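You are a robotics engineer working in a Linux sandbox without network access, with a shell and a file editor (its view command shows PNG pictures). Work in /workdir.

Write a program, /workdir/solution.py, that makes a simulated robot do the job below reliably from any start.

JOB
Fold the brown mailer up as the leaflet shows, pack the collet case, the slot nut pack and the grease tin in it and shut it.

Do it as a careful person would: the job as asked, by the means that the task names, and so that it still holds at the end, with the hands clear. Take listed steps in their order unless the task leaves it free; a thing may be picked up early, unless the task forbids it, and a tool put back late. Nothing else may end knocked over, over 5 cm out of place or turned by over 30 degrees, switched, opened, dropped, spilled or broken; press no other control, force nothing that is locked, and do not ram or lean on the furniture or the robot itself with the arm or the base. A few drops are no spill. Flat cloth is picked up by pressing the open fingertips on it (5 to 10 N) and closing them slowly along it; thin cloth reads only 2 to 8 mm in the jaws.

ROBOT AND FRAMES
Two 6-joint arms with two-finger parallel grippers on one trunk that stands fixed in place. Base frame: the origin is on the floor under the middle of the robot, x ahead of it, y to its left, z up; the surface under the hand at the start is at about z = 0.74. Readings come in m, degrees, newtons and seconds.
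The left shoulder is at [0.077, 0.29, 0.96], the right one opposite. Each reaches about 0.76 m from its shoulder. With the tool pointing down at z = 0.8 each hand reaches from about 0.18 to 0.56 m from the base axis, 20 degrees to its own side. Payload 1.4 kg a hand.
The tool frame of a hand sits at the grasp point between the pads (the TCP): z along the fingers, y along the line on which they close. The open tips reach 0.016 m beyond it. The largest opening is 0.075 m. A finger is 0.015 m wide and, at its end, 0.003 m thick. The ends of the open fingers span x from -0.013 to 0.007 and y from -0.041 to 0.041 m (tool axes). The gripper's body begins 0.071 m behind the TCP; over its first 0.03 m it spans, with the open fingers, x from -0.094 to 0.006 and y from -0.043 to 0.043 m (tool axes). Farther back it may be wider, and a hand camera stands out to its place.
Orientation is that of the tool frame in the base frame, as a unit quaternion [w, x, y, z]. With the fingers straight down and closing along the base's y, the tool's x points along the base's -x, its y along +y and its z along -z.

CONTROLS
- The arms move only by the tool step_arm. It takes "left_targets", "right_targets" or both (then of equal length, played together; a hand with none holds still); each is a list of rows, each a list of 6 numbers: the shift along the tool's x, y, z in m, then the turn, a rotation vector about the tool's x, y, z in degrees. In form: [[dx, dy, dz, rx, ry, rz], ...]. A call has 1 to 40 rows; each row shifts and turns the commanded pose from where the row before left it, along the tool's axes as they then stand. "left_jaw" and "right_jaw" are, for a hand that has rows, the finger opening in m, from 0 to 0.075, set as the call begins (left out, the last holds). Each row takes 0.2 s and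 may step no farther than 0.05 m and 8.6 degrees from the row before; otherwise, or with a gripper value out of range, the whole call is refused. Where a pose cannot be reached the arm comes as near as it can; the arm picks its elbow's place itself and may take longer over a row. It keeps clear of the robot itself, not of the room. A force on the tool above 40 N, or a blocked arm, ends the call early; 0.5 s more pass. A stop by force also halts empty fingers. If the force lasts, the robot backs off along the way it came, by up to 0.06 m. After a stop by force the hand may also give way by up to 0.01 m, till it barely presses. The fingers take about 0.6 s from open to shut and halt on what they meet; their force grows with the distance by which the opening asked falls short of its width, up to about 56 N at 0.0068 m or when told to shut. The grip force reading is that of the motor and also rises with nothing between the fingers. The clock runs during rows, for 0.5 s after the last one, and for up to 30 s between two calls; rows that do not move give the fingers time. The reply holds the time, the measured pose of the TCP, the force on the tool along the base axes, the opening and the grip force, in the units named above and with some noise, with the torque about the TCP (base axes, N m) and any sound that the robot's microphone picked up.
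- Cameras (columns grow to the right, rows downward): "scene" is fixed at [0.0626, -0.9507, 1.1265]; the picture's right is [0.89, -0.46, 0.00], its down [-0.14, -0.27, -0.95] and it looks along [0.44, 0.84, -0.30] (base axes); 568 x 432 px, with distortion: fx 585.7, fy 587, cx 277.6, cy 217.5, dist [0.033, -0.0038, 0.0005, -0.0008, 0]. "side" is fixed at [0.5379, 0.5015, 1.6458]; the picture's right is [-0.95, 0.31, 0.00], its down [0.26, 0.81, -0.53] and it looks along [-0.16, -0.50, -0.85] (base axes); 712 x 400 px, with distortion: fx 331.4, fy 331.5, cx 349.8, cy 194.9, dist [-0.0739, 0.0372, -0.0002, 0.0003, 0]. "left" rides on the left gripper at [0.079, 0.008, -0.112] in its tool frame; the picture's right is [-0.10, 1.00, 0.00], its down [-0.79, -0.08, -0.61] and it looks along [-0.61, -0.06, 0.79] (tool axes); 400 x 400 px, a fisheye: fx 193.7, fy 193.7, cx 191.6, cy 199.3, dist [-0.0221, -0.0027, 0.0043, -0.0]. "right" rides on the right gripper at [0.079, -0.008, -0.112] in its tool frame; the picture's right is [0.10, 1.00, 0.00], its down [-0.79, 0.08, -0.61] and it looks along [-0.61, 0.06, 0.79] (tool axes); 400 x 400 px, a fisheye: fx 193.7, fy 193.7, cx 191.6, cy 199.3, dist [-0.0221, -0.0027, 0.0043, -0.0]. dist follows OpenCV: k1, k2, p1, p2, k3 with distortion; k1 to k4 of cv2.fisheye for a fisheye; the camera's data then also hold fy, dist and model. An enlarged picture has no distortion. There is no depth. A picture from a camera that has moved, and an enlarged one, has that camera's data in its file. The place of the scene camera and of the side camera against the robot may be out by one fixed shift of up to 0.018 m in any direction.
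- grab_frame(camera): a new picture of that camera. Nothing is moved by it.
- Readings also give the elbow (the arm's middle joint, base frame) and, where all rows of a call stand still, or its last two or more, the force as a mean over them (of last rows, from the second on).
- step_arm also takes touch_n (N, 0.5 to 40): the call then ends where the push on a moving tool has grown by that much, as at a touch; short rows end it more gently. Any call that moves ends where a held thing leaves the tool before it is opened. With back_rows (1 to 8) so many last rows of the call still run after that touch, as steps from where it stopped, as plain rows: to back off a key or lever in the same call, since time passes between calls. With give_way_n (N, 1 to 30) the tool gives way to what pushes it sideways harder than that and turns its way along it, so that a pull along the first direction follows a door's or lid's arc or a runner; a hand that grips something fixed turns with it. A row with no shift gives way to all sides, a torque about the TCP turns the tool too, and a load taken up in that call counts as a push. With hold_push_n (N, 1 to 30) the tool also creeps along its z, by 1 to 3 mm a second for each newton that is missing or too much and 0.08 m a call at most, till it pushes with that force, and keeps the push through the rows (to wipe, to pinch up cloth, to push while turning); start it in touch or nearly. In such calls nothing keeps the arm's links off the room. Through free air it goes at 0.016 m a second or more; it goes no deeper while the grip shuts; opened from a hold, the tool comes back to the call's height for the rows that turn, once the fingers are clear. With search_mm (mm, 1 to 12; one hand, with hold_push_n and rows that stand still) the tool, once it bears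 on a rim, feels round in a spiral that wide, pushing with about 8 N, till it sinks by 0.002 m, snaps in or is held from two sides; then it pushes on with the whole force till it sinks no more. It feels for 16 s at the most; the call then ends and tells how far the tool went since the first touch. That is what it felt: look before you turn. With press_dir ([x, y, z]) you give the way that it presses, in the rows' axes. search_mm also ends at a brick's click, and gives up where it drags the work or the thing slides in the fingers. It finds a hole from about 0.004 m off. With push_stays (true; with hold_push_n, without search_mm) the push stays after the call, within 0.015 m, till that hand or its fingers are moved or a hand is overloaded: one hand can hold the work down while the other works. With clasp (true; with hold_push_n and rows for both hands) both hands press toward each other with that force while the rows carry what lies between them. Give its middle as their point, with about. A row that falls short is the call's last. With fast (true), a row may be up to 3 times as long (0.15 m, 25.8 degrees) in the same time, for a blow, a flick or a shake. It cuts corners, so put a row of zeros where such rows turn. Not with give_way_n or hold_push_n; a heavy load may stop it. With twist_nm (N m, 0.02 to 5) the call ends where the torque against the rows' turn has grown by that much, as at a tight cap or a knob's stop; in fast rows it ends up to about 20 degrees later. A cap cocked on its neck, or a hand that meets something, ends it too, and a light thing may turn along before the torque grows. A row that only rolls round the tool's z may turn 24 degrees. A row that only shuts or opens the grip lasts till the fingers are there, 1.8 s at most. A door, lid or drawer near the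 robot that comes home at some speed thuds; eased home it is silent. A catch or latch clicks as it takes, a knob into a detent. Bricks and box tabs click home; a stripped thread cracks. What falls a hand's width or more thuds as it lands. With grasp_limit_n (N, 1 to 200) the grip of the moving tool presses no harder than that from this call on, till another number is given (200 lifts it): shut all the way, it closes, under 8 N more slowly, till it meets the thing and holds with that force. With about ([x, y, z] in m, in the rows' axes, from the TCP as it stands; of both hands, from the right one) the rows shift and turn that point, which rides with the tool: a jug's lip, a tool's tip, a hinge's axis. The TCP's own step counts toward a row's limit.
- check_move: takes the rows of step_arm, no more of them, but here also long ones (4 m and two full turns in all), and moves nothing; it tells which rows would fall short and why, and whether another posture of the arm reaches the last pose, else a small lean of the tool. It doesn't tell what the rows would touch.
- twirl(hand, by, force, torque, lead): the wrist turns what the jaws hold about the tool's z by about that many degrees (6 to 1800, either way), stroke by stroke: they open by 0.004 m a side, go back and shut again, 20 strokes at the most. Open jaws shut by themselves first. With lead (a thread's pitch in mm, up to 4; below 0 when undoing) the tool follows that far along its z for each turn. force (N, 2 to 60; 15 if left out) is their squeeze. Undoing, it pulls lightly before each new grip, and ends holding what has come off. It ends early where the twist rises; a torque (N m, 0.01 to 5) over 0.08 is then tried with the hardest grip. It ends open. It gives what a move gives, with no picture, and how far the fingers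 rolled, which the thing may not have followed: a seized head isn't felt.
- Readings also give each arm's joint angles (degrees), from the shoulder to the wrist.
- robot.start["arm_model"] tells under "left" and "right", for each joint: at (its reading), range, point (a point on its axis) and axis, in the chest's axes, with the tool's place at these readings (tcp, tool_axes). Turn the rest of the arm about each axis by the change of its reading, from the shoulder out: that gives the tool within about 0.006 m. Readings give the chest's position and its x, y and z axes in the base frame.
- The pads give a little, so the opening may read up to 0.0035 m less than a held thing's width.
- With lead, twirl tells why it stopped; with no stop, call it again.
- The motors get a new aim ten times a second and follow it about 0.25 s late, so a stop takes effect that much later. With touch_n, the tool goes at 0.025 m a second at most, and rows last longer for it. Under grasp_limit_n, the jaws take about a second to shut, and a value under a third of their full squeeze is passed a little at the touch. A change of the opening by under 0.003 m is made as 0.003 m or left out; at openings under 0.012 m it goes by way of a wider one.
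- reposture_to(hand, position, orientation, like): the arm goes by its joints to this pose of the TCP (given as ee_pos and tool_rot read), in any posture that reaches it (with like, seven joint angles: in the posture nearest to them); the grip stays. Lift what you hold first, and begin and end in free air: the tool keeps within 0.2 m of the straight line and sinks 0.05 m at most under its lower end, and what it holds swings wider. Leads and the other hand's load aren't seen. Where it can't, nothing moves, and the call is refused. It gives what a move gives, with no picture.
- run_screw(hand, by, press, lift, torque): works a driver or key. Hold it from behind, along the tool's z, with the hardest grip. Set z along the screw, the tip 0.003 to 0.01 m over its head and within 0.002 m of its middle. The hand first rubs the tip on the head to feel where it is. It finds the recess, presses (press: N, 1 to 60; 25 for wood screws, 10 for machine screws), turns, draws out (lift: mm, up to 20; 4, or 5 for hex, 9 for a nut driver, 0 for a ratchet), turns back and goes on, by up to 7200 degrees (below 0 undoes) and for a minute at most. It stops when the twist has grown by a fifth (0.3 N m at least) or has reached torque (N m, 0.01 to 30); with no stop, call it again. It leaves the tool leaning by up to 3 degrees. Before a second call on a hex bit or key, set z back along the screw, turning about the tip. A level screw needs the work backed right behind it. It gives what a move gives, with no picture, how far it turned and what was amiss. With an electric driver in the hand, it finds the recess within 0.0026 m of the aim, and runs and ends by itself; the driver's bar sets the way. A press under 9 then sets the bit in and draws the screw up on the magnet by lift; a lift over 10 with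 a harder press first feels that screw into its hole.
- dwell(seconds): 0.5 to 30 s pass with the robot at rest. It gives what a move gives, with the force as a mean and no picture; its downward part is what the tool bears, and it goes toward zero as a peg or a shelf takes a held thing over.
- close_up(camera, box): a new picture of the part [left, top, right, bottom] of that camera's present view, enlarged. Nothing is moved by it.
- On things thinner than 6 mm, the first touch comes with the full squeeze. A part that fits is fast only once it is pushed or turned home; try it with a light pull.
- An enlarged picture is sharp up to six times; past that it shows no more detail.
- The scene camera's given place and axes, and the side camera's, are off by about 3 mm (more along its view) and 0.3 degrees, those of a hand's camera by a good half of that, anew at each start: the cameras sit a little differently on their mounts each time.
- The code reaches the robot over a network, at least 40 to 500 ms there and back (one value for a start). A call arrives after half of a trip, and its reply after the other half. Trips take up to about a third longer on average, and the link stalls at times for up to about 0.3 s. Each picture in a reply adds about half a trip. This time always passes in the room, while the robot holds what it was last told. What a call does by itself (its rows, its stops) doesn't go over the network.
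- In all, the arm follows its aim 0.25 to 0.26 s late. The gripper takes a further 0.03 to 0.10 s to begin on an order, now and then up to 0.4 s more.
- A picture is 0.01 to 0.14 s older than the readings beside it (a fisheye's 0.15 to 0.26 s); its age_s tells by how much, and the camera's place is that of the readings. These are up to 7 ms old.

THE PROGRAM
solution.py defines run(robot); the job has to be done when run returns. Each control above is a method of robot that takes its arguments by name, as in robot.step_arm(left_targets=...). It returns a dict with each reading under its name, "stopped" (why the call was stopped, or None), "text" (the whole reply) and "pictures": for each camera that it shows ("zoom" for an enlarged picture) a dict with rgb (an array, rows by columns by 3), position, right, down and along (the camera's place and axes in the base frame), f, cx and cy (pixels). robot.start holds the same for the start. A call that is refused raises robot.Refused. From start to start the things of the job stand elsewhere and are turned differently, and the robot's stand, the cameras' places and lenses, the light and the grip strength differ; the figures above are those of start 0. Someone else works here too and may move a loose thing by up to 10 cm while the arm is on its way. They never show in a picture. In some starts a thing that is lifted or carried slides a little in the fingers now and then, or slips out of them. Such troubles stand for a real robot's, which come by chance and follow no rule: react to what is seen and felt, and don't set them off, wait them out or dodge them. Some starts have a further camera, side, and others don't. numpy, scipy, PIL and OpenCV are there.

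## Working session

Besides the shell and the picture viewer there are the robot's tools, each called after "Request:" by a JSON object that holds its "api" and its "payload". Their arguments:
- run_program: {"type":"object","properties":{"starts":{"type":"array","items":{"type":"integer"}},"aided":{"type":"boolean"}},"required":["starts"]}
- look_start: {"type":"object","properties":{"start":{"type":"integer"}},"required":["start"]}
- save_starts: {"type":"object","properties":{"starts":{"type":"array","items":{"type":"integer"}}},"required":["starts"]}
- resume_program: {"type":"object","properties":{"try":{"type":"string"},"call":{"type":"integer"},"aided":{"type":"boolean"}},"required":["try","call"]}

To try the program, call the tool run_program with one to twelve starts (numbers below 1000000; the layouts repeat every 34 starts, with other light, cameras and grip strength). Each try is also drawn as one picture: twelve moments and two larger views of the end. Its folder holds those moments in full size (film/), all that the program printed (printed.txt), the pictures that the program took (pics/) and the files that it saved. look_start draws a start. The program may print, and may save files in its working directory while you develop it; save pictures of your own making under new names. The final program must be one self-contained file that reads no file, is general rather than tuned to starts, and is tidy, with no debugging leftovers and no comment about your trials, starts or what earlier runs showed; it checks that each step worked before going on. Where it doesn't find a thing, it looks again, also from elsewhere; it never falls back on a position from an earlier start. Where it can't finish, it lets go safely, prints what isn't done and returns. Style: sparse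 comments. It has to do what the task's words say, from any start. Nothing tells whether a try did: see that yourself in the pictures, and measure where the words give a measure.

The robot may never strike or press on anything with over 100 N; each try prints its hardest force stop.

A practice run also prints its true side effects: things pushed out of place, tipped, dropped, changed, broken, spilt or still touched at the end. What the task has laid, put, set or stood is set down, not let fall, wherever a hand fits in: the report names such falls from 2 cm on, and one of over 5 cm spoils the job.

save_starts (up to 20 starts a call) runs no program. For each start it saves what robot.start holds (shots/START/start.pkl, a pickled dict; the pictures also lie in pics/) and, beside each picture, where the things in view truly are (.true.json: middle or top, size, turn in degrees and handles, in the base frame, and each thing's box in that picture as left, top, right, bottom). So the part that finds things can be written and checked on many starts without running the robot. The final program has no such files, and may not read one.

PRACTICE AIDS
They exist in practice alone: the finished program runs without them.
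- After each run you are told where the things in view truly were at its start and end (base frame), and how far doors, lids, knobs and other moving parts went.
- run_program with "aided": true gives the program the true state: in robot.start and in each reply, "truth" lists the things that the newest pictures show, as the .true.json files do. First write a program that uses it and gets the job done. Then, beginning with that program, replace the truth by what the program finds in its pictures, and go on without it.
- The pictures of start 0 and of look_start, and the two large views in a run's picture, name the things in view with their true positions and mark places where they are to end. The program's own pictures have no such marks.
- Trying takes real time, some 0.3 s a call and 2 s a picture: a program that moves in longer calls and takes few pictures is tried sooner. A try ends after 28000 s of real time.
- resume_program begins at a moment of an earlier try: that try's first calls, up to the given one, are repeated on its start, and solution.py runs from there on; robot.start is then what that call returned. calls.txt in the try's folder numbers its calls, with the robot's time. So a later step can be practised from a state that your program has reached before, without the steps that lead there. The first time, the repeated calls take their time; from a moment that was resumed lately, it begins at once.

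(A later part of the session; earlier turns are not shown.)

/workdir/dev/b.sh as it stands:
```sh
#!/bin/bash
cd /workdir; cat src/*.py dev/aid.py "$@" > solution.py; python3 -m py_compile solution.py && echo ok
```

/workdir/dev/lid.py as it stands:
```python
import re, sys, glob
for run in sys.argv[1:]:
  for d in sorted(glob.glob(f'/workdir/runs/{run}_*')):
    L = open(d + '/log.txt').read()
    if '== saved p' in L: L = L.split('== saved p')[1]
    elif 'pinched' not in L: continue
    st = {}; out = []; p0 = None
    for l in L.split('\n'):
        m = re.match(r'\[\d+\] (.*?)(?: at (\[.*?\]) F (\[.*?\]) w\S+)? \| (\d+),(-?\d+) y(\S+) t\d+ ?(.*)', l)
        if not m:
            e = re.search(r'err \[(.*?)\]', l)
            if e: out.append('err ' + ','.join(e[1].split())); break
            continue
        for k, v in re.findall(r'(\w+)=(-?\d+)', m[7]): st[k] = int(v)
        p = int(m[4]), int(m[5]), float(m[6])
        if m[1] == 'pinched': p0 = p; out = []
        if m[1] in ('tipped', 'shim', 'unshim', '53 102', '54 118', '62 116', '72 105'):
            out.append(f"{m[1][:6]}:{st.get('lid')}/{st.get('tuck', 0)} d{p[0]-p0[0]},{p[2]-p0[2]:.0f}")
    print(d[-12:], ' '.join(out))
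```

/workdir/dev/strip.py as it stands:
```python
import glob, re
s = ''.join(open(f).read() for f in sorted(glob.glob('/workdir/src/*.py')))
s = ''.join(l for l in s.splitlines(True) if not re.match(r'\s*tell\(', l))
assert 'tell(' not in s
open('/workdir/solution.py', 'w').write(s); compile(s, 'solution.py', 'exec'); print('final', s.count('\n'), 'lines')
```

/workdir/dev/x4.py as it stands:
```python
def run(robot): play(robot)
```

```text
truly, parts that move: brown mailer front wall turns from 90 (shut) to 0 (open) degrees: 0 at the start, 0 to 139.7 on the way, 89.1 at the end; brown mailer left front ear turns from 90 (shut) to 0 (open) degrees: -0 at the start, -5.3 to 147.7 on the way, 89.5 at the end; brown mailer left outer wall turns from 90 (shut) to 0 (open) degrees: -0 at the start, -3.3 to 90.6 on the way, 89.5 at the end; brown mailer left wall top turns from 90 (shut) to 0 (open) degrees: 0 at the start, -0.5 to 98.2 on the way, 93.6 at the end; brown mailer right front ear turns from 90 (shut) to 0 (open) degrees: -0 at the start, -10.5 to 144.1 on the way, 89.5 at the end; brown mailer left inner wall turns from 90 (shut) to 0 (open) degrees: 0 at the start, -0.4 to 100.5 on the way, 85.7 at the end; brown mailer right inner wall turns from 90 (shut) to 0 (open) degrees: 0 at the start, -0.1 to 109.8 on the way, 85.3 at the end; brown mailer left back ear turns from 90 (shut) to 0 (open) degrees: 0 at the start, -4.6 to 131 on the way, 89.5 at the end
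[869] off | 405,30 y-89.4 t0 
[875] seen [397.   33.8 -88.6] err [-8.   3.8  0.5] lid=91/85 topL=94/78 innerL=86/100 topR=94/80 innerR=85/100
== saved z at call 875 t=1088

start 444: the program ran to its end; ended at 1345 s after 1045 calls; force stops 0; side effects: none; picture: runs/170_start444/film.png
truly, at the start (base frame, m): brown mailer middle [0.283, -0.072, 0.741], turned -112.0 degrees; collet case middle [0.224, -0.449, 0.75], turned -112.0 degrees; brown mailer inside top [0.287, -0.074, 0.743], turned -112.0 degrees; slot nut pack middle [0.312, -0.319, 0.751], turned -54.0 degrees; grease tin middle [0.291, 0.329, 0.749], turned 121.0 degrees; brown mailer left front ear middle [0.252, 0.063, 0.741], turned to -0.0 degrees (shut 90.0, open 0.0); brown mailer left outer wall middle [0.328, 0.039, 0.741], turned to -0.0 degrees (shut 90.0, open 0.0); brown mailer left wall top middle [0.339, 0.067, 0.741], turned to 0.0 degrees (shut 90.0, open 0.0); brown mailer front wall middle [0.209, -0.042, 0.741], turned to 0.0 degrees (shut 90.0, open 0.0); brown mailer left inner wall middle [0.35, 0.094, 0.741], turned to 0.0 degrees (shut 90.0, open 0.0); brown mailer left back ear middle [0.399, 0.004, 0.741], turned to 0.0 degrees (shut 90.0, open 0.0); brown mailer back wall middle [0.358, -0.102, 0.741], turned to -0.0 degrees (shut 90.0, open 0.0); brown mailer right back ear middle [0.315, -0.207, 0.741], turned to 0.0 degrees (shut 90.0, open 0.0); brown mailer right wall top middle [0.227, -0.211, 0.741], turned to 0.0 degrees (shut 90.0, open 0.0); brown mailer right inner wall middle [0.217, -0.238, 0.741], turned to 0.0 degrees (shut 90.0, open 0.0); brown mailer right outer wall middle [0.239, -0.184, 0.741], turned to -0.0 degrees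 (shut 90.0, open 0.0)
truly, at the end (base frame, m): brown mailer middle [0.41, 0.043, 0.741], turned -89.0 degrees; collet case middle [0.408, -0.008, 0.753], turned 4.0 degrees; brown mailer inside top [0.414, 0.043, 0.743], turned -89.0 degrees; slot nut pack middle [0.404, 0.097, 0.754], turned -5.0 degrees; grease tin middle [0.398, 0.046, 0.752], turned -169.0 degrees; brown mailer left wall top middle [0.408, 0.133, 0.794], turned to 93.2 degrees (shut 90.0, open 0.0); leaflet middle [0.5, -0.502, 0.873], turned -87.0 degrees; brown mailer left front ear middle [0.377, 0.132, 0.767], turned to 89.5 degrees (shut 90.0, open 0.0); brown mailer left outer wall middle [0.408, 0.137, 0.768], turned to 89.5 degrees (shut 90.0, open 0.0); brown mailer left lid wing middle [0.408, 0.125, 0.773], turned to 88.7 degrees (shut 90.0, open 0.0); brown mailer left inner wall middle [0.408, 0.129, 0.768], turned to 86.0 degrees (shut 90.0, open 0.0); brown mailer left back ear middle [0.438, 0.134, 0.766], turned to 89.5 degrees (shut 90.0, open 0.0); brown mailer right wall top middle [0.412, -0.047, 0.794], turned to 93.5 degrees (shut 90.0, open 0.0); brown mailer right front ear middle [0.381, -0.048, 0.767], turned to 89.5 degrees (shut 90.0, open 0.0); brown mailer right outer wall middle [0.412, -0.05, 0.768], turned to 89.5 degrees (shut 90.0, open 0.0); brown mailer lid middle [0.41, 0.043, 0.792], turned to 91.1 degrees (shut 90.0, open 0.0)
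truly, parts that move: brown mailer left front ear turns from 90 (shut) to 0 (open) degrees: -0 at the start, -3.4 to 148.3 on the way, 89.5 at the end; brown mailer left outer wall turns from 90 (shut) to 0 (open) degrees: -0 at the start, -2.1 to 90.7 on the way, 89.5 at the end; brown mailer left wall top turns from 90 (shut) to 0 (open) degrees: 0 at the start, -0.2 to 94.9 on the way, 93.2 at the end; brown mailer front wall turns from 90 (shut) to 0 (open) degrees: 0 at the start, 0 to 139.2 on the way, 89 at the end; brown mailer left inner wall turns from 90 (shut) to 0 (open) degrees: 0 at the start, -0.1 to 105.2 on the way, 86 at the end; brown mailer left back ear turns from 90 (shut) to 0 (open) degrees: 0 at the start, -3.3 to 131.3 on the way, 89.5 at the end; brown mailer back wall turns from 90 (shut) to 0 (open) degrees: -0 at the start, -0 to 91.5 on the way, 91.4 at the end; brown mailer right back ear turns from 90 (shut) to 0 (open) degrees: 0 at the start, -1.4 to 134.8 on the way, 89.5 at the end
[1033] off | 410,43 y-88.8 t0 
[1037] seen [400.5  37.7 -89.7] err [-9.5 -5.3 -0.9] lid=91/84 topL=93/77 innerL=86/100 topR=94/80 innerR=86/100
== saved z at call 1037 t=1336
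```

```bash
cd /workdir; python3 dev/strip.py; cp solution.py tmp/final_170.py; grep -h "^[a-z].*:" runs/170_*/log.txt | grep -v "^stations" | cut -c1-110 | sort | uniq -c | sort -rn; grep -h " again " runs/170_*/log.txt | sed 's/.*\(True\|False\) \[\(.*\)\] |.*/\1 \2/' | awk '{d=sqrt($2*$2+$3*$3); printf "%s%.0f ", ($1=="True"?"":"F"), d}'; echo; grep -h "\] high" runs/170_*/log.txt | awk '{printf "%s ", $3}'; echo; python3 dev/lid.py 170 | sed 's/tipped.*unshim/unshim/' | cut -c1-100
```

```text
final 2032 lines
      4 bringing the mailer into place: a finger slips off the edge
      2 raising the front wall: the finger slips off the edge
      1 raising the front wall: stopped in row 1 (right hand): the force on the tool passed its limit at 40 N (the rea
      1 raising the back wall: the finger slips off the edge
      1 picking up the collet case: stopped in row 5 (right hand): the held thing left the tool; the commanded pose is
      1 picking up the collet case: it has moved
      1 picking up the collet case: a pose is out of reach
      1 bringing the mailer into place: stopped in row 5 (left hand): the force on the tool passed its limit at 40 N (
1 0 2 0 1 2 0 2 1 1 50 0 1 0 1 0 1 0 1 2 0 1 1 0 2 0 1 2 1 2 0 1 0 1 1 0 0 0 1 1 0 1 0 1 0 0 2 3 2 1 1 1 1 1 2 1 0 1 1 2 2 0 
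-1.7 0.3 -0.3 -0.2 -2.3 -1.3 -0.0 -0.0 0.6 -1.8 -3.3 -0.4 -1.3 0.1 0.4 -1.0 0.8 1.6 -1.8 -0.7 -1.5 -0.1 -1.9 -0.4 -0.1 0.6 1.5 0.0 -0.6 -1.5 0.3 -0.3 0.1 -0.4 -1.9 0.2 -3.8 -2.5 -3.7 1.6 -1.2 -2.4 0.7 -0.7 -0.4 -1.4 -2.2 0.3 0.3 -0.7 -1.4 -1.0 -0.2 0.5 -1.4 0.4 0.6 -1.2 -0.6 0.4 -1.4 
170_start428 unshim:51/85 d4,0 72 105:62/130 d4,0 err -6.7,-0.5,-0.4
170_start429 unshim:54/82 d5,0 72 105:67/125 d5,0 err -6.,6.9,1.4
170_start431 unshim:53/80 d6,1 72 105:69/120 d6,1 err -5.,4.8,0.6
170_start432 unshim:52/84 d3,1 72 105:67/125 d3,1 err -3.4,3.7,0.9
170_start434 unshim:53/76 d8,2 72 105:65/117 d9,2 err -5.4,4.4,0.7
170_start435 unshim:52/80 d5,1 72 105:69/118 d6,1 err -4.8,1.5,0.1
170_start437 unshim:52/83 d4,2 72 105:65/122 d5,1 err -2.7,10.2,2.
170_start438 unshim:54/78 d5,1 72 105:67/119 d5,1 err -1.5,-1.4,-0.2
170_start440 unshim:53/83 d6,1 72 105:64/127 d6,1 err -1.4,-5.2,-0.8
170_start441 err 3.6,9.4,1.2
170_start443 unshim:54/76 d5,1 72 105:65/123 d5,1 err -8.,3.8,0.5
170_start444 unshim:54/74 d6,1 72 105:66/121 d6,1 err -9.5,-5.3,-0.9
```

```bash
cd /workdir; dev/b.sh dev/x4.py
```

```text
ok
```

Request:
{"api": "run_program", "payload": {"starts": [446,447,448,449,450,455,464,467,470,473,477,478], "aided": true}}

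```text
start 446: the program ran to its end; ended at 1246 s after 977 calls; force stops 0; side effects: none; picture: runs/171_start446/film.png
truly, at the start (base frame, m): brown mailer middle [0.405, 0.03, 0.741], turned 28.0 degrees; collet case middle [0.373, -0.226, 0.75], turned 2.0 degrees; brown mailer inside top [0.403, 0.033, 0.743], turned 28.0 degrees; slot nut pack middle [0.225, -0.219, 0.751], turned 157.0 degrees; grease tin middle [0.267, 0.38, 0.749], turned -174.0 degrees; brown mailer left front ear middle [0.342, -0.093, 0.741], turned to -0.0 degrees (shut 90.0, open 0.0); brown mailer lid middle [0.33, 0.17, 0.741], turned to -0.0 degrees (shut 90.0, open 0.0); brown mailer tuck flap middle [0.294, 0.237, 0.741], turned to -0.0 degrees (shut 90.0, open 0.0); brown mailer right lid wing middle [0.419, 0.219, 0.741], turned to 0.0 degrees (shut 90.0, open 0.0); brown mailer left wall top middle [0.272, -0.041, 0.741], turned to 0.0 degrees (shut 90.0, open 0.0); brown mailer left outer wall middle [0.299, -0.027, 0.741], turned to -0.0 degrees (shut 90.0, open 0.0); brown mailer left inner wall middle [0.246, -0.054, 0.741], turned to 0.0 degrees (shut 90.0, open 0.0); brown mailer back wall middle [0.367, 0.101, 0.741], turned to -0.0 degrees (shut 90.0, open 0.0); brown mailer right back ear middle [0.468, 0.153, 0.741], turned to 0.0 degrees (shut 90.0, open 0.0); brown mailer left lid wing middle [0.24, 0.124, 0.741], turned to 0.0 degrees (shut 90.0, open 0.0); brown mailer front wall middle [0.442, -0.041, 0.741], turned to 0.0 degrees (shut 90.0, open 0.0)
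truly, at the end (base frame, m): brown mailer middle [0.412, 0.044, 0.741], turned -90.0 degrees; collet case middle [0.406, -0.007, 0.753], turned 179.0 degrees; slot nut pack middle [0.405, 0.099, 0.754], turned 172.0 degrees; grease tin middle [0.398, 0.048, 0.752], turned 87.0 degrees; brown mailer left wall top middle [0.412, 0.134, 0.794], turned to 93.5 degrees (shut 90.0, open 0.0); leaflet middle [0.505, -0.482, 0.873], turned -90.0 degrees; brown mailer left front ear middle [0.382, 0.134, 0.767], turned to 89.5 degrees (shut 90.0, open 0.0); brown mailer left outer wall middle [0.412, 0.137, 0.768], turned to 89.5 degrees (shut 90.0, open 0.0); brown mailer left lid wing middle [0.412, 0.126, 0.773], turned to 88.7 degrees (shut 90.0, open 0.0); brown mailer left inner wall middle [0.412, 0.13, 0.768], turned to 85.7 degrees (shut 90.0, open 0.0); brown mailer left back ear middle [0.442, 0.134, 0.766], turned to 89.5 degrees (shut 90.0, open 0.0); brown mailer lid middle [0.412, 0.044, 0.792], turned to 91.1 degrees (shut 90.0, open 0.0); brown mailer front wall middle [0.357, 0.044, 0.768], turned to 89.1 degrees (shut 90.0, open 0.0); brown mailer tuck flap middle [0.36, 0.044, 0.767], turned to 88.4 degrees (shut 90.0, open 0.0); brown mailer right wall top middle [0.411, -0.046, 0.794], turned to 93.3 degrees (shut 90.0, open 0.0); brown mailer right front ear middle [0.38, -0.046, 0.767], turned to 89.5 degrees (shut 90.0, open 0.0)
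truly, parts that move: brown mailer left front ear turns from 90 (shut) to 0 (open) degrees: -0 at the start, -4.3 to 147.3 on the way, 89.5 at the end; brown mailer lid turns from 90 (shut) to 0 (open) degrees: -0 at the start, -0.7 to 91.1 on the way, 91.1 at the end; brown mailer tuck flap turns from 90 (shut) to 0 (open) degrees: -0 at the start, -0 to 135.4 on the way, 88.4 at the end; brown mailer right lid wing turns from 90 (shut) to 0 (open) degrees: 0 at the start, 0 to 91.2 on the way, 88.7 at the end; brown mailer left wall top turns from 90 (shut) to 0 (open) degrees: 0 at the start, -0.5 to 98.5 on the way, 93.5 at the end; brown mailer left outer wall turns from 90 (shut) to 0 (open) degrees: -0 at the start, -0.6 to 90.6 on the way, 89.5 at the end; brown mailer left inner wall turns from 90 (shut) to 0 (open) degrees: 0 at the start, -0.4 to 109.3 on the way, 85.7 at the end; brown mailer back wall turns from 90 (shut) to 0 (open) degrees: -0 at the start, -0 to 91.5 on the way, 91.4 at the end
[965] off | 412,44 y-90.0 t0 
[969] seen [397.8  49.6 -89.6] err [-14.2   5.6   0.7] front=89/92 lid=91/85 topL=94/79 innerL=86/100 topR=93/78 innerR=86/100
== saved z at call 969 t=1238

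start 447: the program ran to its end; ended at 1033 s after 874 calls; force stops 1, the hardest at 40 N; side effects: none; picture: runs/171_start447/film.png
truly, at the start (base frame, m): brown mailer middle [0.312, 0.102, 0.741], turned -85.0 degrees; collet case middle [0.511, -0.063, 0.75], turned 64.0 degrees; brown mailer inside top [0.316, 0.103, 0.743], turned -85.0 degrees; slot nut pack middle [0.349, -0.186, 0.751], turned -162.0 degrees; grease tin middle [0.267, 0.401, 0.749], turned 10.0 degrees; brown mailer left wall top middle [0.299, 0.251, 0.741], turned to 0.0 degrees (shut 90.0, open 0.0); brown mailer left outer wall middle [0.302, 0.222, 0.741], turned to -0.0 degrees (shut 90.0, open 0.0); brown mailer left inner wall middle [0.297, 0.281, 0.741], turned to 0.0 degrees (shut 90.0, open 0.0); brown mailer right front ear middle [0.243, -0.018, 0.741], turned to -0.0 degrees (shut 90.0, open 0.0); brown mailer right inner wall middle [0.327, -0.076, 0.741], turned to 0.0 degrees (shut 90.0, open 0.0); brown mailer right wall top middle [0.325, -0.047, 0.741], turned to 0.0 degrees (shut 90.0, open 0.0); brown mailer right outer wall middle [0.322, -0.017, 0.741], turned to -0.0 degrees (shut 90.0, open 0.0); brown mailer left back ear middle [0.381, 0.222, 0.741], turned to 0.0 degrees (shut 90.0, open 0.0); brown mailer left front ear middle [0.223, 0.208, 0.741], turned to -0.0 degrees (shut 90.0, open 0.0); brown mailer right back ear middle [0.4, -0.004, 0.741], turned to 0.0 degrees (shut 90.0, open 0.0); brown mailer left lid wing middle [0.463, 0.217, 0.741], turned to 0.0 degrees (shut 90.0, open 0.0)
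truly, at the end (base frame, m): brown mailer middle [0.404, 0.03, 0.741], turned -90.0 degrees; collet case middle [0.4, -0.02, 0.753], turned -1.0 degrees; slot nut pack middle [0.399, 0.076, 0.754], turned 179.0 degrees; grease tin middle [0.395, 0.033, 0.752], turned -90.0 degrees; brown mailer left wall top middle [0.404, 0.12, 0.794], turned to 93.4 degrees (shut 90.0, open 0.0); leaflet middle [0.552, -0.366, 0.873], turned -93.0 degrees; brown mailer left front ear middle [0.373, 0.12, 0.767], turned to 89.5 degrees (shut 90.0, open 0.0); brown mailer left outer wall middle [0.404, 0.124, 0.768], turned to 89.5 degrees (shut 90.0, open 0.0); brown mailer left lid wing middle [0.404, 0.112, 0.773], turned to 88.7 degrees (shut 90.0, open 0.0); brown mailer left inner wall middle [0.404, 0.116, 0.768], turned to 85.8 degrees (shut 90.0, open 0.0); brown mailer left back ear middle [0.433, 0.12, 0.766], turned to 89.5 degrees (shut 90.0, open 0.0); brown mailer right wall top middle [0.404, -0.06, 0.794], turned to 93.3 degrees (shut 90.0, open 0.0); brown mailer right front ear middle [0.373, -0.06, 0.767], turned to 89.5 degrees (shut 90.0, open 0.0); brown mailer right outer wall middle [0.404, -0.063, 0.768], turned to 89.5 degrees (shut 90.0, open 0.0); brown mailer right inner wall middle [0.404, -0.056, 0.768], turned to 86.0 degrees (shut 90.0, open 0.0); brown mailer lid middle [0.404, 0.03, 0.792], turned to 91.1 degrees (shut 90.0, open 0.0)
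truly, parts that move: brown mailer left wall top turns from 90 (shut) to 0 (open) degrees: 0 at the start, -0.4 to 98.6 on the way, 93.4 at the end; brown mailer left outer wall turns from 90 (shut) to 0 (open) degrees: -0 at the start, -2.4 to 90.7 on the way, 89.5 at the end; brown mailer left inner wall turns from 90 (shut) to 0 (open) degrees: 0 at the start, -0.4 to 107.9 on the way, 85.8 at the end; brown mailer right front ear turns from 90 (shut) to 0 (open) degrees: -0 at the start, -9.9 to 144.2 on the way, 89.5 at the end; brown mailer right inner wall turns from 90 (shut) to 0 (open) degrees: 0 at the start, -0.5 to 111.7 on the way, 86 at the end; brown mailer right wall top turns from 90 (shut) to 0 (open) degrees: 0 at the start, -0.7 to 95 on the way, 93.3 at the end; brown mailer right outer wall turns from 90 (shut) to 0 (open) degrees: -0 at the start, -0 to 90.5 on the way, 89.5 at the end; brown mailer left back ear turns from 90 (shut) to 0 (open) degrees: 0 at the start, -3.5 to 133.6 on the way, 89.5 at the end
[862] off | 404,30 y-90.0 t0 
[866] seen [399.4  33.4 -89.4] err [-4.6  3.4  0.6] lid=91/83 topL=93/81 innerL=86/99 topR=93/78 innerR=86/100
== saved z at call 866 t=1026

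start 448: the program ran to its end; ended at 995 s after 875 calls; force stops 0; side effects: none; picture: runs/171_start448/film.png
truly, at the start (base frame, m): brown mailer middle [0.261, -0.083, 0.741], turned -70.0 degrees; collet case middle [0.414, -0.29, 0.75], turned -52.0 degrees; brown mailer inside top [0.265, -0.081, 0.743], turned -70.0 degrees; slot nut pack middle [0.319, -0.429, 0.751], turned -125.0 degrees; grease tin middle [0.32, 0.253, 0.749], turned -158.0 degrees; brown mailer left back ear middle [0.296, 0.051, 0.741], turned to 0.0 degrees (shut 90.0, open 0.0); brown mailer left outer wall middle [0.22, 0.03, 0.741], turned to -0.0 degrees (shut 90.0, open 0.0); brown mailer back wall middle [0.337, -0.055, 0.741], turned to -0.0 degrees (shut 90.0, open 0.0); brown mailer left wall top middle [0.209, 0.058, 0.741], turned to 0.0 degrees (shut 90.0, open 0.0); brown mailer left inner wall middle [0.199, 0.086, 0.741], turned to 0.0 degrees (shut 90.0, open 0.0); brown mailer left lid wing middle [0.377, 0.068, 0.741], turned to 0.0 degrees (shut 90.0, open 0.0); brown mailer left front ear middle [0.147, -0.003, 0.741], turned to -0.0 degrees (shut 90.0, open 0.0); brown mailer lid middle [0.411, -0.028, 0.741], turned to -0.0 degrees (shut 90.0, open 0.0); brown mailer front wall middle [0.185, -0.11, 0.741], turned to 0.0 degrees (shut 90.0, open 0.0); brown mailer right inner wall middle [0.322, -0.251, 0.741], turned to 0.0 degrees (shut 90.0, open 0.0); brown mailer right back ear middle [0.374, -0.162, 0.741], turned to 0.0 degrees (shut 90.0, open 0.0)
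truly, at the end (base frame, m): brown mailer middle [0.404, 0.023, 0.741], turned -93.0 degrees; collet case middle [0.395, -0.028, 0.753], turned -4.0 degrees; slot nut pack middle [0.398, 0.079, 0.754], turned -9.0 degrees; grease tin middle [0.396, 0.025, 0.752], turned -109.0 degrees; brown mailer left wall top middle [0.409, 0.113, 0.794], turned to 93.4 degrees (shut 90.0, open 0.0); brown mailer left outer wall middle [0.409, 0.116, 0.768], turned to 89.5 degrees (shut 90.0, open 0.0); brown mailer left lid wing middle [0.409, 0.105, 0.773], turned to 88.7 degrees (shut 90.0, open 0.0); brown mailer left inner wall middle [0.409, 0.109, 0.768], turned to 85.8 degrees (shut 90.0, open 0.0); brown mailer left back ear middle [0.439, 0.112, 0.766], turned to 89.5 degrees (shut 90.0, open 0.0); brown mailer right wall top middle [0.4, -0.067, 0.794], turned to 93.3 degrees (shut 90.0, open 0.0); brown mailer right front ear middle [0.369, -0.065, 0.767], turned to 89.5 degrees (shut 90.0, open 0.0); brown mailer right outer wall middle [0.399, -0.07, 0.768], turned to 89.5 degrees (shut 90.0, open 0.0); leaflet middle [0.526, -0.573, 0.873], turned -87.0 degrees; brown mailer right inner wall middle [0.4, -0.063, 0.768], turned to 85.9 degrees (shut 90.0, open 0.0); brown mailer right lid wing middle [0.4, -0.059, 0.773], turned to 88.7 degrees (shut 90.0, open 0.0); brown mailer lid middle [0.405, 0.023, 0.792], turned to 91.1 degrees (shut 90.0, open 0.0)
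truly, parts that move: brown mailer left back ear turns from 90 (shut) to 0 (open) degrees: 0 at the start, -3.6 to 132.8 on the way, 89.5 at the end; brown mailer left outer wall turns from 90 (shut) to 0 (open) degrees: -0 at the start, -3.1 to 90.7 on the way, 89.5 at the end; brown mailer back wall turns from 90 (shut) to 0 (open) degrees: -0 at the start, -0 to 91.5 on the way, 91.4 at the end; brown mailer left wall top turns from 90 (shut) to 0 (open) degrees: 0 at the start, 0 to 98.8 on the way, 93.4 at the end; brown mailer left inner wall turns from 90 (shut) to 0 (open) degrees: 0 at the start, 0 to 107.9 on the way, 85.8 at the end; brown mailer left lid wing turns from 90 (shut) to 0 (open) degrees: 0 at the start, -6.7 to 92.2 on the way, 88.7 at the end; brown mailer left front ear turns from 90 (shut) to 0 (open) degrees: -0 at the start, -5.6 to 144.6 on the way, 89.5 at the end; brown mailer lid turns from 90 (shut) to 0 (open) degrees: -0 at the start, -1.9 to 91.1 on the way, 91.1 at the end
[861] off | 404,23 y-93.1 t0 
[867] seen [398.4  33.5 -91.4] err [-5.6 10.5  1.6] lid=91/83 topL=93/77 innerL=86/100 topR=93/80 innerR=86/100
== saved z at call 867 t=988

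start 449: the program ran to its end; ended at 1057 s after 901 calls; force stops 0; side effects: none; picture: runs/171_start449/film.png
truly, at the start (base frame, m): brown mailer middle [0.259, 0.145, 0.741], turned -93.0 degrees; collet case middle [0.298, -0.142, 0.75], turned 0.0 degrees; brown mailer inside top [0.263, 0.145, 0.743], turned -93.0 degrees; slot nut pack middle [0.473, -0.068, 0.751], turned -118.0 degrees; grease tin middle [0.419, 0.348, 0.749], turned -87.0 degrees; brown mailer right wall top middle [0.251, -0.004, 0.741], turned to 0.0 degrees (shut 90.0, open 0.0); brown mailer right inner wall middle [0.25, -0.034, 0.741], turned to 0.0 degrees (shut 90.0, open 0.0); brown mailer left wall top middle [0.267, 0.295, 0.741], turned to 0.0 degrees (shut 90.0, open 0.0); brown mailer left outer wall middle [0.265, 0.265, 0.741], turned to -0.0 degrees (shut 90.0, open 0.0); brown mailer right outer wall middle [0.253, 0.025, 0.741], turned to -0.0 degrees (shut 90.0, open 0.0); brown mailer left inner wall middle [0.268, 0.324, 0.741], turned to 0.0 degrees (shut 90.0, open 0.0); brown mailer left back ear middle [0.344, 0.254, 0.741], turned to 0.0 degrees (shut 90.0, open 0.0); brown mailer right back ear middle [0.332, 0.028, 0.741], turned to 0.0 degrees (shut 90.0, open 0.0); brown mailer left front ear middle [0.186, 0.263, 0.741], turned to -0.0 degrees (shut 90.0, open 0.0); brown mailer right front ear middle [0.174, 0.036, 0.741], turned to -0.0 degrees (shut 90.0, open 0.0); brown mailer left lid wing middle [0.425, 0.238, 0.741], turned to 0.0 degrees (shut 90.0, open 0.0)
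truly, at the end (base frame, m): brown mailer middle [0.412, 0.023, 0.741], turned -93.0 degrees; collet case middle [0.405, -0.03, 0.753], turned -3.0 degrees; grease tin middle [0.401, 0.026, 0.752], turned -89.0 degrees; brown mailer left wall top middle [0.418, 0.113, 0.794], turned to 93.6 degrees (shut 90.0, open 0.0); brown mailer left front ear middle [0.387, 0.114, 0.767], turned to 89.5 degrees (shut 90.0, open 0.0); leaflet middle [0.546, -0.435, 0.873], turned -90.0 degrees; brown mailer left outer wall middle [0.418, 0.116, 0.768], turned to 89.5 degrees (shut 90.0, open 0.0); brown mailer left lid wing middle [0.417, 0.105, 0.773], turned to 88.7 degrees (shut 90.0, open 0.0); brown mailer left inner wall middle [0.417, 0.109, 0.768], turned to 85.6 degrees (shut 90.0, open 0.0); brown mailer left back ear middle [0.447, 0.111, 0.766], turned to 89.5 degrees (shut 90.0, open 0.0); brown mailer right wall top middle [0.407, -0.067, 0.794], turned to 93.5 degrees (shut 90.0, open 0.0); brown mailer right front ear middle [0.377, -0.066, 0.767], turned to 89.5 degrees (shut 90.0, open 0.0); brown mailer right outer wall middle [0.407, -0.071, 0.768], turned to 89.5 degrees (shut 90.0, open 0.0); brown mailer right inner wall middle [0.408, -0.064, 0.768], turned to 85.7 degrees (shut 90.0, open 0.0); brown mailer right lid wing middle [0.408, -0.06, 0.773], turned to 88.7 degrees (shut 90.0, open 0.0); brown mailer front wall middle [0.358, 0.026, 0.768], turned to 89.1 degrees (shut 90.0, open 0.0)
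truly, parts that move: brown mailer right wall top turns from 90 (shut) to 0 (open) degrees: 0 at the start, -0.3 to 95 on the way, 93.5 at the end; brown mailer right inner wall turns from 90 (shut) to 0 (open) degrees: 0 at the start, -0.3 to 109.5 on the way, 85.7 at the end; brown mailer left wall top turns from 90 (shut) to 0 (open) degrees: 0 at the start, -0.6 to 98.6 on the way, 93.6 at the end; brown mailer left outer wall turns from 90 (shut) to 0 (open) degrees: -0 at the start, -1.3 to 90.5 on the way, 89.5 at the end; brown mailer right outer wall turns from 90 (shut) to 0 (open) degrees: -0 at the start, -0.3 to 90.5 on the way, 89.5 at the end; brown mailer left inner wall turns from 90 (shut) to 0 (open) degrees: 0 at the start, -0.4 to 103.9 on the way, 85.6 at the end; brown mailer left back ear turns from 90 (shut) to 0 (open) degrees: 0 at the start, -4.9 to 138.2 on the way, 89.5 at the end; brown mailer right back ear turns from 90 (shut) to 0 (open) degrees: 0 at the start, -4.9 to 135.3 on the way, 89.5 at the end
[889] off | 412,23 y-93.5 t0 
[893] seen [402.7  34.1 -91.5] err [-9.3 11.1  1.9] lid=91/83 topL=94/80 innerL=86/99 topR=94/79 innerR=86/100
== saved z at call 893 t=1050

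start 450: the program ran to its end; ended at 1191 s after 970 calls; force stops 1, the hardest at 40 N; side effects: none; picture: runs/171_start450/film.png
truly, at the start (base frame, m): brown mailer middle [0.318, 0.165, 0.741], turned 171.0 degrees; collet case middle [0.482, 0.022, 0.75], turned -100.0 degrees; brown mailer inside top [0.318, 0.161, 0.743], turned 171.0 degrees; slot nut pack middle [0.362, -0.258, 0.751], turned 118.0 degrees; grease tin middle [0.405, 0.39, 0.749], turned -63.0 degrees; brown mailer front wall middle [0.33, 0.244, 0.741], turned to 0.0 degrees (shut 90.0, open 0.0); brown mailer right front ear middle [0.218, 0.261, 0.741], turned to -0.0 degrees (shut 90.0, open 0.0); brown mailer lid middle [0.294, 0.007, 0.741], turned to -0.0 degrees (shut 90.0, open 0.0); brown mailer tuck flap middle [0.282, -0.067, 0.741], turned to -0.0 degrees (shut 90.0, open 0.0); brown mailer right outer wall middle [0.2, 0.183, 0.741], turned to -0.0 degrees (shut 90.0, open 0.0); brown mailer left front ear middle [0.442, 0.226, 0.741], turned to -0.0 degrees (shut 90.0, open 0.0); brown mailer right lid wing middle [0.194, 0.022, 0.741], turned to 0.0 degrees (shut 90.0, open 0.0); brown mailer back wall middle [0.306, 0.085, 0.741], turned to -0.0 degrees (shut 90.0, open 0.0); brown mailer right wall top middle [0.17, 0.188, 0.741], turned to -0.0 degrees (shut 90.0, open 0.0); brown mailer left outer wall middle [0.437, 0.147, 0.741], turned to -0.0 degrees (shut 90.0, open 0.0); brown mailer left lid wing middle [0.394, -0.009, 0.741], turned to 0.0 degrees (shut 90.0, open 0.0)
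truly, at the end (base frame, m): brown mailer middle [0.39, 0.07, 0.741], turned -88.0 degrees; collet case middle [0.384, 0.022, 0.753], turned 3.0 degrees; brown mailer inside top [0.394, 0.071, 0.743], turned -88.0 degrees; slot nut pack middle [0.379, 0.114, 0.754], turned -177.0 degrees; grease tin middle [0.381, 0.072, 0.752], turned -60.0 degrees; leaflet middle [0.51, -0.393, 0.873], turned -91.0 degrees; brown mailer left wall top middle [0.387, 0.161, 0.794], turned to 93.3 degrees (shut 90.0, open 0.0); brown mailer left front ear middle [0.356, 0.159, 0.767], turned to 89.5 degrees (shut 90.0, open 0.0); brown mailer left outer wall middle [0.386, 0.164, 0.768], turned to 89.5 degrees (shut 90.0, open 0.0); brown mailer left lid wing middle [0.387, 0.153, 0.773], turned to 88.7 degrees (shut 90.0, open 0.0); brown mailer left inner wall middle [0.387, 0.157, 0.768], turned to 85.9 degrees (shut 90.0, open 0.0); brown mailer left back ear middle [0.416, 0.162, 0.766], turned to 89.5 degrees (shut 90.0, open 0.0); brown mailer lid middle [0.39, 0.071, 0.792], turned to 91.2 degrees (shut 90.0, open 0.0); brown mailer front wall middle [0.336, 0.068, 0.768], turned to 89.1 degrees (shut 90.0, open 0.0); brown mailer tuck flap middle [0.339, 0.069, 0.767], turned to 88.4 degrees (shut 90.0, open 0.0); brown mailer back wall middle [0.443, 0.073, 0.768], turned to 91.4 degrees (shut 90.0, open 0.0)
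truly, parts that move: brown mailer front wall turns from 90 (shut) to 0 (open) degrees: 0 at the start, 0 to 139.2 on the way, 89.1 at the end; brown mailer right front ear turns from 90 (shut) to 0 (open) degrees: -0 at the start, -9.3 to 143.5 on the way, 89.5 at the end; brown mailer lid turns from 90 (shut) to 0 (open) degrees: -0 at the start, -0.6 to 91.2 on the way, 91.2 at the end; brown mailer tuck flap turns from 90 (shut) to 0 (open) degrees: -0 at the start, -0 to 140.7 on the way, 88.4 at the end; brown mailer right outer wall turns from 90 (shut) to 0 (open) degrees: -0 at the start, -0 to 90.5 on the way, 89.5 at the end; brown mailer left front ear turns from 90 (shut) to 0 (open) degrees: -0 at the start, -4.9 to 148.4 on the way, 89.5 at the end; brown mailer right lid wing turns from 90 (shut) to 0 (open) degrees: 0 at the start, 0 to 90.2 on the way, 88.7 at the end; brown mailer back wall turns from 90 (shut) to 0 (open) degrees: -0 at the start, -0 to 91.5 on the way, 91.4 at the end
[956] off | 390,70 y-87.6 t0 
[962] seen [394.1  69.1 -88.4] err [ 4.1 -0.9 -0.6] lid=91/83 topL=93/80 innerL=86/99 outerR=90/86 topR=94/76 innerR=86/100
== saved z at call 962 t=1183

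start 455: the program ran to its end; ended at 1265 s after 1009 calls; force stops 0; side effects: none; picture: runs/171_start455/film.png
truly, at the start (base frame, m): brown mailer middle [0.42, 0.181, 0.741], turned -179.0 degrees; collet case middle [0.329, -0.203, 0.75], turned 24.0 degrees; brown mailer inside top [0.42, 0.177, 0.743], turned -179.0 degrees; slot nut pack middle [0.561, -0.13, 0.751], turned 49.0 degrees; grease tin middle [0.273, 0.359, 0.749], turned -20.0 degrees; brown mailer right lid wing middle [0.321, 0.019, 0.741], turned to 0.0 degrees (shut 90.0, open 0.0); brown mailer right front ear middle [0.306, 0.259, 0.741], turned to -0.0 degrees (shut 90.0, open 0.0); brown mailer right back ear middle [0.308, 0.1, 0.741], turned to 0.0 degrees (shut 90.0, open 0.0); brown mailer right outer wall middle [0.3, 0.18, 0.741], turned to -0.0 degrees (shut 90.0, open 0.0); brown mailer right wall top middle [0.27, 0.179, 0.741], turned to 0.0 degrees (shut 90.0, open 0.0); brown mailer front wall middle [0.419, 0.262, 0.741], turned to 0.0 degrees (shut 90.0, open 0.0); brown mailer right inner wall middle [0.241, 0.179, 0.741], turned to 0.0 degrees (shut 90.0, open 0.0); brown mailer tuck flap middle [0.424, -0.053, 0.741], turned to -0.0 degrees (shut 90.0, open 0.0); brown mailer lid middle [0.423, 0.022, 0.741], turned to -0.0 degrees (shut 90.0, open 0.0); brown mailer back wall middle [0.421, 0.101, 0.741], turned to -0.0 degrees (shut 90.0, open 0.0); brown mailer left front ear middle [0.532, 0.262, 0.741], turned to -0.0 degrees (shut 90.0, open 0.0)
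truly, at the end (base frame, m): brown mailer middle [0.396, 0.018, 0.741], turned -92.0 degrees; collet case middle [0.385, -0.034, 0.753], turned -2.0 degrees; brown mailer inside top [0.4, 0.018, 0.743], turned -92.0 degrees; slot nut pack middle [0.387, 0.07, 0.754], turned -5.0 degrees; grease tin middle [0.387, 0.009, 0.752], turned -100.0 degrees; brown mailer left wall top middle [0.398, 0.108, 0.794], turned to 93.4 degrees (shut 90.0, open 0.0); brown mailer left front ear middle [0.367, 0.109, 0.767], turned to 89.5 degrees (shut 90.0, open 0.0); brown mailer left outer wall middle [0.398, 0.112, 0.768], turned to 89.5 degrees (shut 90.0, open 0.0); brown mailer left lid wing middle [0.398, 0.101, 0.773], turned to 88.7 degrees (shut 90.0, open 0.0); brown mailer left inner wall middle [0.398, 0.105, 0.768], turned to 85.9 degrees (shut 90.0, open 0.0); brown mailer left back ear middle [0.428, 0.107, 0.766], turned to 89.5 degrees (shut 90.0, open 0.0); brown mailer right wall top middle [0.393, -0.072, 0.794], turned to 93.6 degrees (shut 90.0, open 0.0); leaflet middle [0.594, -0.407, 0.873], turned -89.0 degrees; brown mailer right front ear middle [0.362, -0.071, 0.767], turned to 89.5 degrees (shut 90.0, open 0.0); brown mailer right outer wall middle [0.393, -0.075, 0.768], turned to 89.5 degrees (shut 90.0, open 0.0); brown mailer right inner wall middle [0.393, -0.068, 0.768], turned to 85.7 degrees (shut 90.0, open 0.0)
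truly, parts that move: brown mailer right lid wing turns from 90 (shut) to 0 (open) degrees: 0 at the start, -0.8 to 90 on the way, 88.7 at the end; brown mailer right front ear turns from 90 (shut) to 0 (open) degrees: -0 at the start, -9.5 to 139.4 on the way, 89.5 at the end; brown mailer right back ear turns from 90 (shut) to 0 (open) degrees: 0 at the start, -0.8 to 135.4 on the way, 89.5 at the end; brown mailer right outer wall turns from 90 (shut) to 0 (open) degrees: -0 at the start, -0.2 to 90.5 on the way, 89.5 at the end; brown mailer right wall top turns from 90 (shut) to 0 (open) degrees: 0 at the start, -0.3 to 95 on the way, 93.6 at the end; brown mailer front wall turns from 90 (shut) to 0 (open) degrees: 0 at the start, 0 to 139.3 on the way, 89.2 at the end; brown mailer right inner wall turns from 90 (shut) to 0 (open) degrees: 0 at the start, -0.2 to 109.4 on the way, 85.7 at the end; brown mailer tuck flap turns from 90 (shut) to 0 (open) degrees: -0 at the start, -0 to 141.9 on the way, 88.3 at the end
[997] off | 396,18 y-91.5 t0 
[1001] seen [393.3  29.2 -89.1] err [-2.7 11.2  2.4] lid=91/82 outerL=90/84 topL=93/77 innerL=86/100 topR=94/79 innerR=86/100
== saved z at call 1001 t=1256

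start 464: the program ran to its end; ended at 1341 s after 922 calls; force stops 0; side effects: none; picture: runs/171_start464/film.png
truly, at the start (base frame, m): brown mailer middle [0.352, 0.064, 0.741], turned -93.0 degrees; collet case middle [0.297, -0.332, 0.75], turned 36.0 degrees; brown mailer inside top [0.356, 0.064, 0.743], turned -93.0 degrees; slot nut pack middle [0.28, -0.158, 0.751], turned -6.0 degrees; grease tin middle [0.47, 0.343, 0.749], turned 100.0 degrees; brown mailer right inner wall middle [0.344, -0.115, 0.741], turned to 0.0 degrees (shut 90.0, open 0.0); brown mailer right wall top middle [0.345, -0.085, 0.741], turned to 0.0 degrees (shut 90.0, open 0.0); brown mailer right outer wall middle [0.347, -0.056, 0.741], turned to -0.0 degrees (shut 90.0, open 0.0); brown mailer right front ear middle [0.268, -0.046, 0.741], turned to -0.0 degrees (shut 90.0, open 0.0); brown mailer right back ear middle [0.426, -0.053, 0.741], turned to 0.0 degrees (shut 90.0, open 0.0); brown mailer left front ear middle [0.278, 0.181, 0.741], turned to -0.0 degrees (shut 90.0, open 0.0); brown mailer left outer wall middle [0.357, 0.184, 0.741], turned to -0.0 degrees (shut 90.0, open 0.0); brown mailer front wall middle [0.272, 0.068, 0.741], turned to 0.0 degrees (shut 90.0, open 0.0); brown mailer left wall top middle [0.359, 0.214, 0.741], turned to 0.0 degrees (shut 90.0, open 0.0); brown mailer left inner wall middle [0.36, 0.243, 0.741], turned to 0.0 degrees (shut 90.0, open 0.0); brown mailer left back ear middle [0.436, 0.174, 0.741], turned to 0.0 degrees (shut 90.0, open 0.0)
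truly, at the end (base frame, m): brown mailer middle [0.403, 0.028, 0.741], turned -89.0 degrees; collet case middle [0.403, -0.026, 0.753], turned 8.0 degrees; brown mailer inside top [0.407, 0.028, 0.743], turned -89.0 degrees; grease tin middle [0.392, 0.03, 0.752], turned 100.0 degrees; leaflet middle [0.52, -0.313, 0.873], turned -111.0 degrees; brown mailer left wall top middle [0.401, 0.118, 0.794], turned to 93.6 degrees (shut 90.0, open 0.0); brown mailer left front ear middle [0.37, 0.118, 0.767], turned to 89.5 degrees (shut 90.0, open 0.0); brown mailer left outer wall middle [0.401, 0.122, 0.768], turned to 89.5 degrees (shut 90.0, open 0.0); brown mailer left lid wing middle [0.401, 0.111, 0.773], turned to 88.7 degrees (shut 90.0, open 0.0); brown mailer left inner wall middle [0.401, 0.115, 0.768], turned to 85.6 degrees (shut 90.0, open 0.0); brown mailer left back ear middle [0.431, 0.119, 0.766], turned to 89.5 degrees (shut 90.0, open 0.0); brown mailer right wall top middle [0.404, -0.062, 0.794], turned to 93.4 degrees (shut 90.0, open 0.0); brown mailer right front ear middle [0.373, -0.063, 0.767], turned to 89.5 degrees (shut 90.0, open 0.0); brown mailer right outer wall middle [0.404, -0.065, 0.768], turned to 89.5 degrees (shut 90.0, open 0.0); brown mailer right inner wall middle [0.404, -0.058, 0.768], turned to 85.9 degrees (shut 90.0, open 0.0); brown mailer lid middle [0.403, 0.028, 0.792], turned to 91.1 degrees (shut 90.0, open 0.0)
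truly, parts that move: brown mailer right inner wall turns from 90 (shut) to 0 (open) degrees: 0 at the start, -0.2 to 110.2 on the way, 85.9 at the end; brown mailer right wall top turns from 90 (shut) to 0 (open) degrees: 0 at the start, -0.3 to 95 on the way, 93.4 at the end; brown mailer right outer wall turns from 90 (shut) to 0 (open) degrees: -0 at the start, -0.1 to 90.5 on the way, 89.5 at the end; brown mailer right front ear turns from 90 (shut) to 0 (open) degrees: -0 at the start, -9.4 to 141.9 on the way, 89.5 at the end; brown mailer right back ear turns from 90 (shut) to 0 (open) degrees: 0 at the start, -1 to 133.4 on the way, 89.5 at the end; brown mailer left front ear turns from 90 (shut) to 0 (open) degrees: -0 at the start, -5.6 to 147.9 on the way, 89.5 at the end; brown mailer left outer wall turns from 90 (shut) to 0 (open) degrees: -0 at the start, -3.2 to 90.7 on the way, 89.5 at the end; brown mailer front wall turns from 90 (shut) to 0 (open) degrees: 0 at the start, 0 to 139.2 on the way, 89.1 at the end
[910] off | 403,28 y-88.8 t0 
[914] seen [399.6  34.7 -88.9] err [-3.4  6.7  0.2] lid=91/83 topL=94/80 innerL=86/99 topR=93/80 innerR=86/100
== saved z at call 914 t=1330

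start 467: the program ran to its end; ended at 1141 s after 930 calls; force stops 0; side effects: none; picture: runs/171_start467/film.png
truly, at the start (base frame, m): brown mailer middle [0.367, -0.035, 0.741], turned -25.0 degrees; collet case middle [0.222, -0.348, 0.75], turned -17.0 degrees; brown mailer inside top [0.369, -0.031, 0.743], turned -25.0 degrees; slot nut pack middle [0.253, -0.206, 0.751], turned -170.0 degrees; grease tin middle [0.238, 0.28, 0.749], turned -63.0 degrees; brown mailer front wall middle [0.333, -0.107, 0.741], turned to 0.0 degrees (shut 90.0, open 0.0); brown mailer right front ear middle [0.436, -0.155, 0.741], turned to -0.0 degrees (shut 90.0, open 0.0); brown mailer left outer wall middle [0.259, 0.017, 0.741], turned to -0.0 degrees (shut 90.0, open 0.0); brown mailer left back ear middle [0.299, 0.085, 0.741], turned to 0.0 degrees (shut 90.0, open 0.0); brown mailer left wall top middle [0.232, 0.029, 0.741], turned to 0.0 degrees (shut 90.0, open 0.0); brown mailer left inner wall middle [0.206, 0.042, 0.741], turned to 0.0 degrees (shut 90.0, open 0.0); brown mailer left front ear middle [0.231, -0.058, 0.741], turned to -0.0 degrees (shut 90.0, open 0.0); brown mailer left lid wing middle [0.345, 0.154, 0.741], turned to 0.0 degrees (shut 90.0, open 0.0); brown mailer right outer wall middle [0.476, -0.086, 0.741], turned to -0.0 degrees (shut 90.0, open 0.0); brown mailer back wall middle [0.402, 0.038, 0.741], turned to -0.0 degrees (shut 90.0, open 0.0); brown mailer right wall top middle [0.503, -0.099, 0.741], turned to 0.0 degrees (shut 90.0, open 0.0)
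truly, at the end (base frame, m): brown mailer middle [0.405, 0.032, 0.741], turned -91.0 degrees; collet case middle [0.394, -0.022, 0.753], turned -3.0 degrees; slot nut pack middle [0.4, 0.085, 0.754], turned 172.0 degrees; grease tin middle [0.395, 0.036, 0.752], turned 37.0 degrees; leaflet middle [0.46, -0.486, 0.873], turned -103.0 degrees; brown mailer left wall top middle [0.407, 0.122, 0.794], turned to 93.5 degrees (shut 90.0, open 0.0); brown mailer left outer wall middle [0.407, 0.125, 0.768], turned to 89.5 degrees (shut 90.0, open 0.0); brown mailer left lid wing middle [0.407, 0.114, 0.773], turned to 88.7 degrees (shut 90.0, open 0.0); brown mailer left inner wall middle [0.407, 0.118, 0.768], turned to 85.8 degrees (shut 90.0, open 0.0); brown mailer left back ear middle [0.437, 0.121, 0.766], turned to 89.5 degrees (shut 90.0, open 0.0); brown mailer right wall top middle [0.403, -0.058, 0.794], turned to 94.0 degrees (shut 90.0, open 0.0); brown mailer right front ear middle [0.372, -0.057, 0.767], turned to 89.5 degrees (shut 90.0, open 0.0); brown mailer right outer wall middle [0.403, -0.062, 0.768], turned to 89.5 degrees (shut 90.0, open 0.0); brown mailer right inner wall middle [0.403, -0.054, 0.768], turned to 85.3 degrees (shut 90.0, open 0.0); brown mailer lid middle [0.405, 0.032, 0.792], turned to 91.1 degrees (shut 90.0, open 0.0); brown mailer front wall middle [0.35, 0.033, 0.768], turned to 89.1 degrees (shut 90.0, open 0.0)
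truly, parts that move: brown mailer front wall turns from 90 (shut) to 0 (open) degrees: 0 at the start, -0.1 to 139.6 on the way, 89.1 at the end; brown mailer right front ear turns from 90 (shut) to 0 (open) degrees: -0 at the start, -10.3 to 146.1 on the way, 89.5 at the end; brown mailer left outer wall turns from 90 (shut) to 0 (open) degrees: -0 at the start, -2.8 to 90.7 on the way, 89.5 at the end; brown mailer left back ear turns from 90 (shut) to 0 (open) degrees: 0 at the start, -3.9 to 132.1 on the way, 89.5 at the end; brown mailer left wall top turns from 90 (shut) to 0 (open) degrees: 0 at the start, -0.3 to 98.9 on the way, 93.5 at the end; brown mailer left inner wall turns from 90 (shut) to 0 (open) degrees: 0 at the start, -0.2 to 110.6 on the way, 85.8 at the end; brown mailer left front ear turns from 90 (shut) to 0 (open) degrees: -0 at the start, -5.2 to 147.8 on the way, 89.5 at the end; brown mailer left lid wing turns from 90 (shut) to 0 (open) degrees: 0 at the start, -6.8 to 89.8 on the way, 88.7 at the end
[916] off | 405,32 y-91.2 t0 
[922] seen [403.1  35.5 -91. ] err [-1.9  3.5  0.3] lid=91/83 topL=94/79 innerL=86/100 topR=94/77 innerR=85/100
== saved z at call 922 t=1133

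start 470: the program ran to its end; ended at 1233 s after 980 calls; force stops 0; side effects: none; picture: runs/171_start470/film.png
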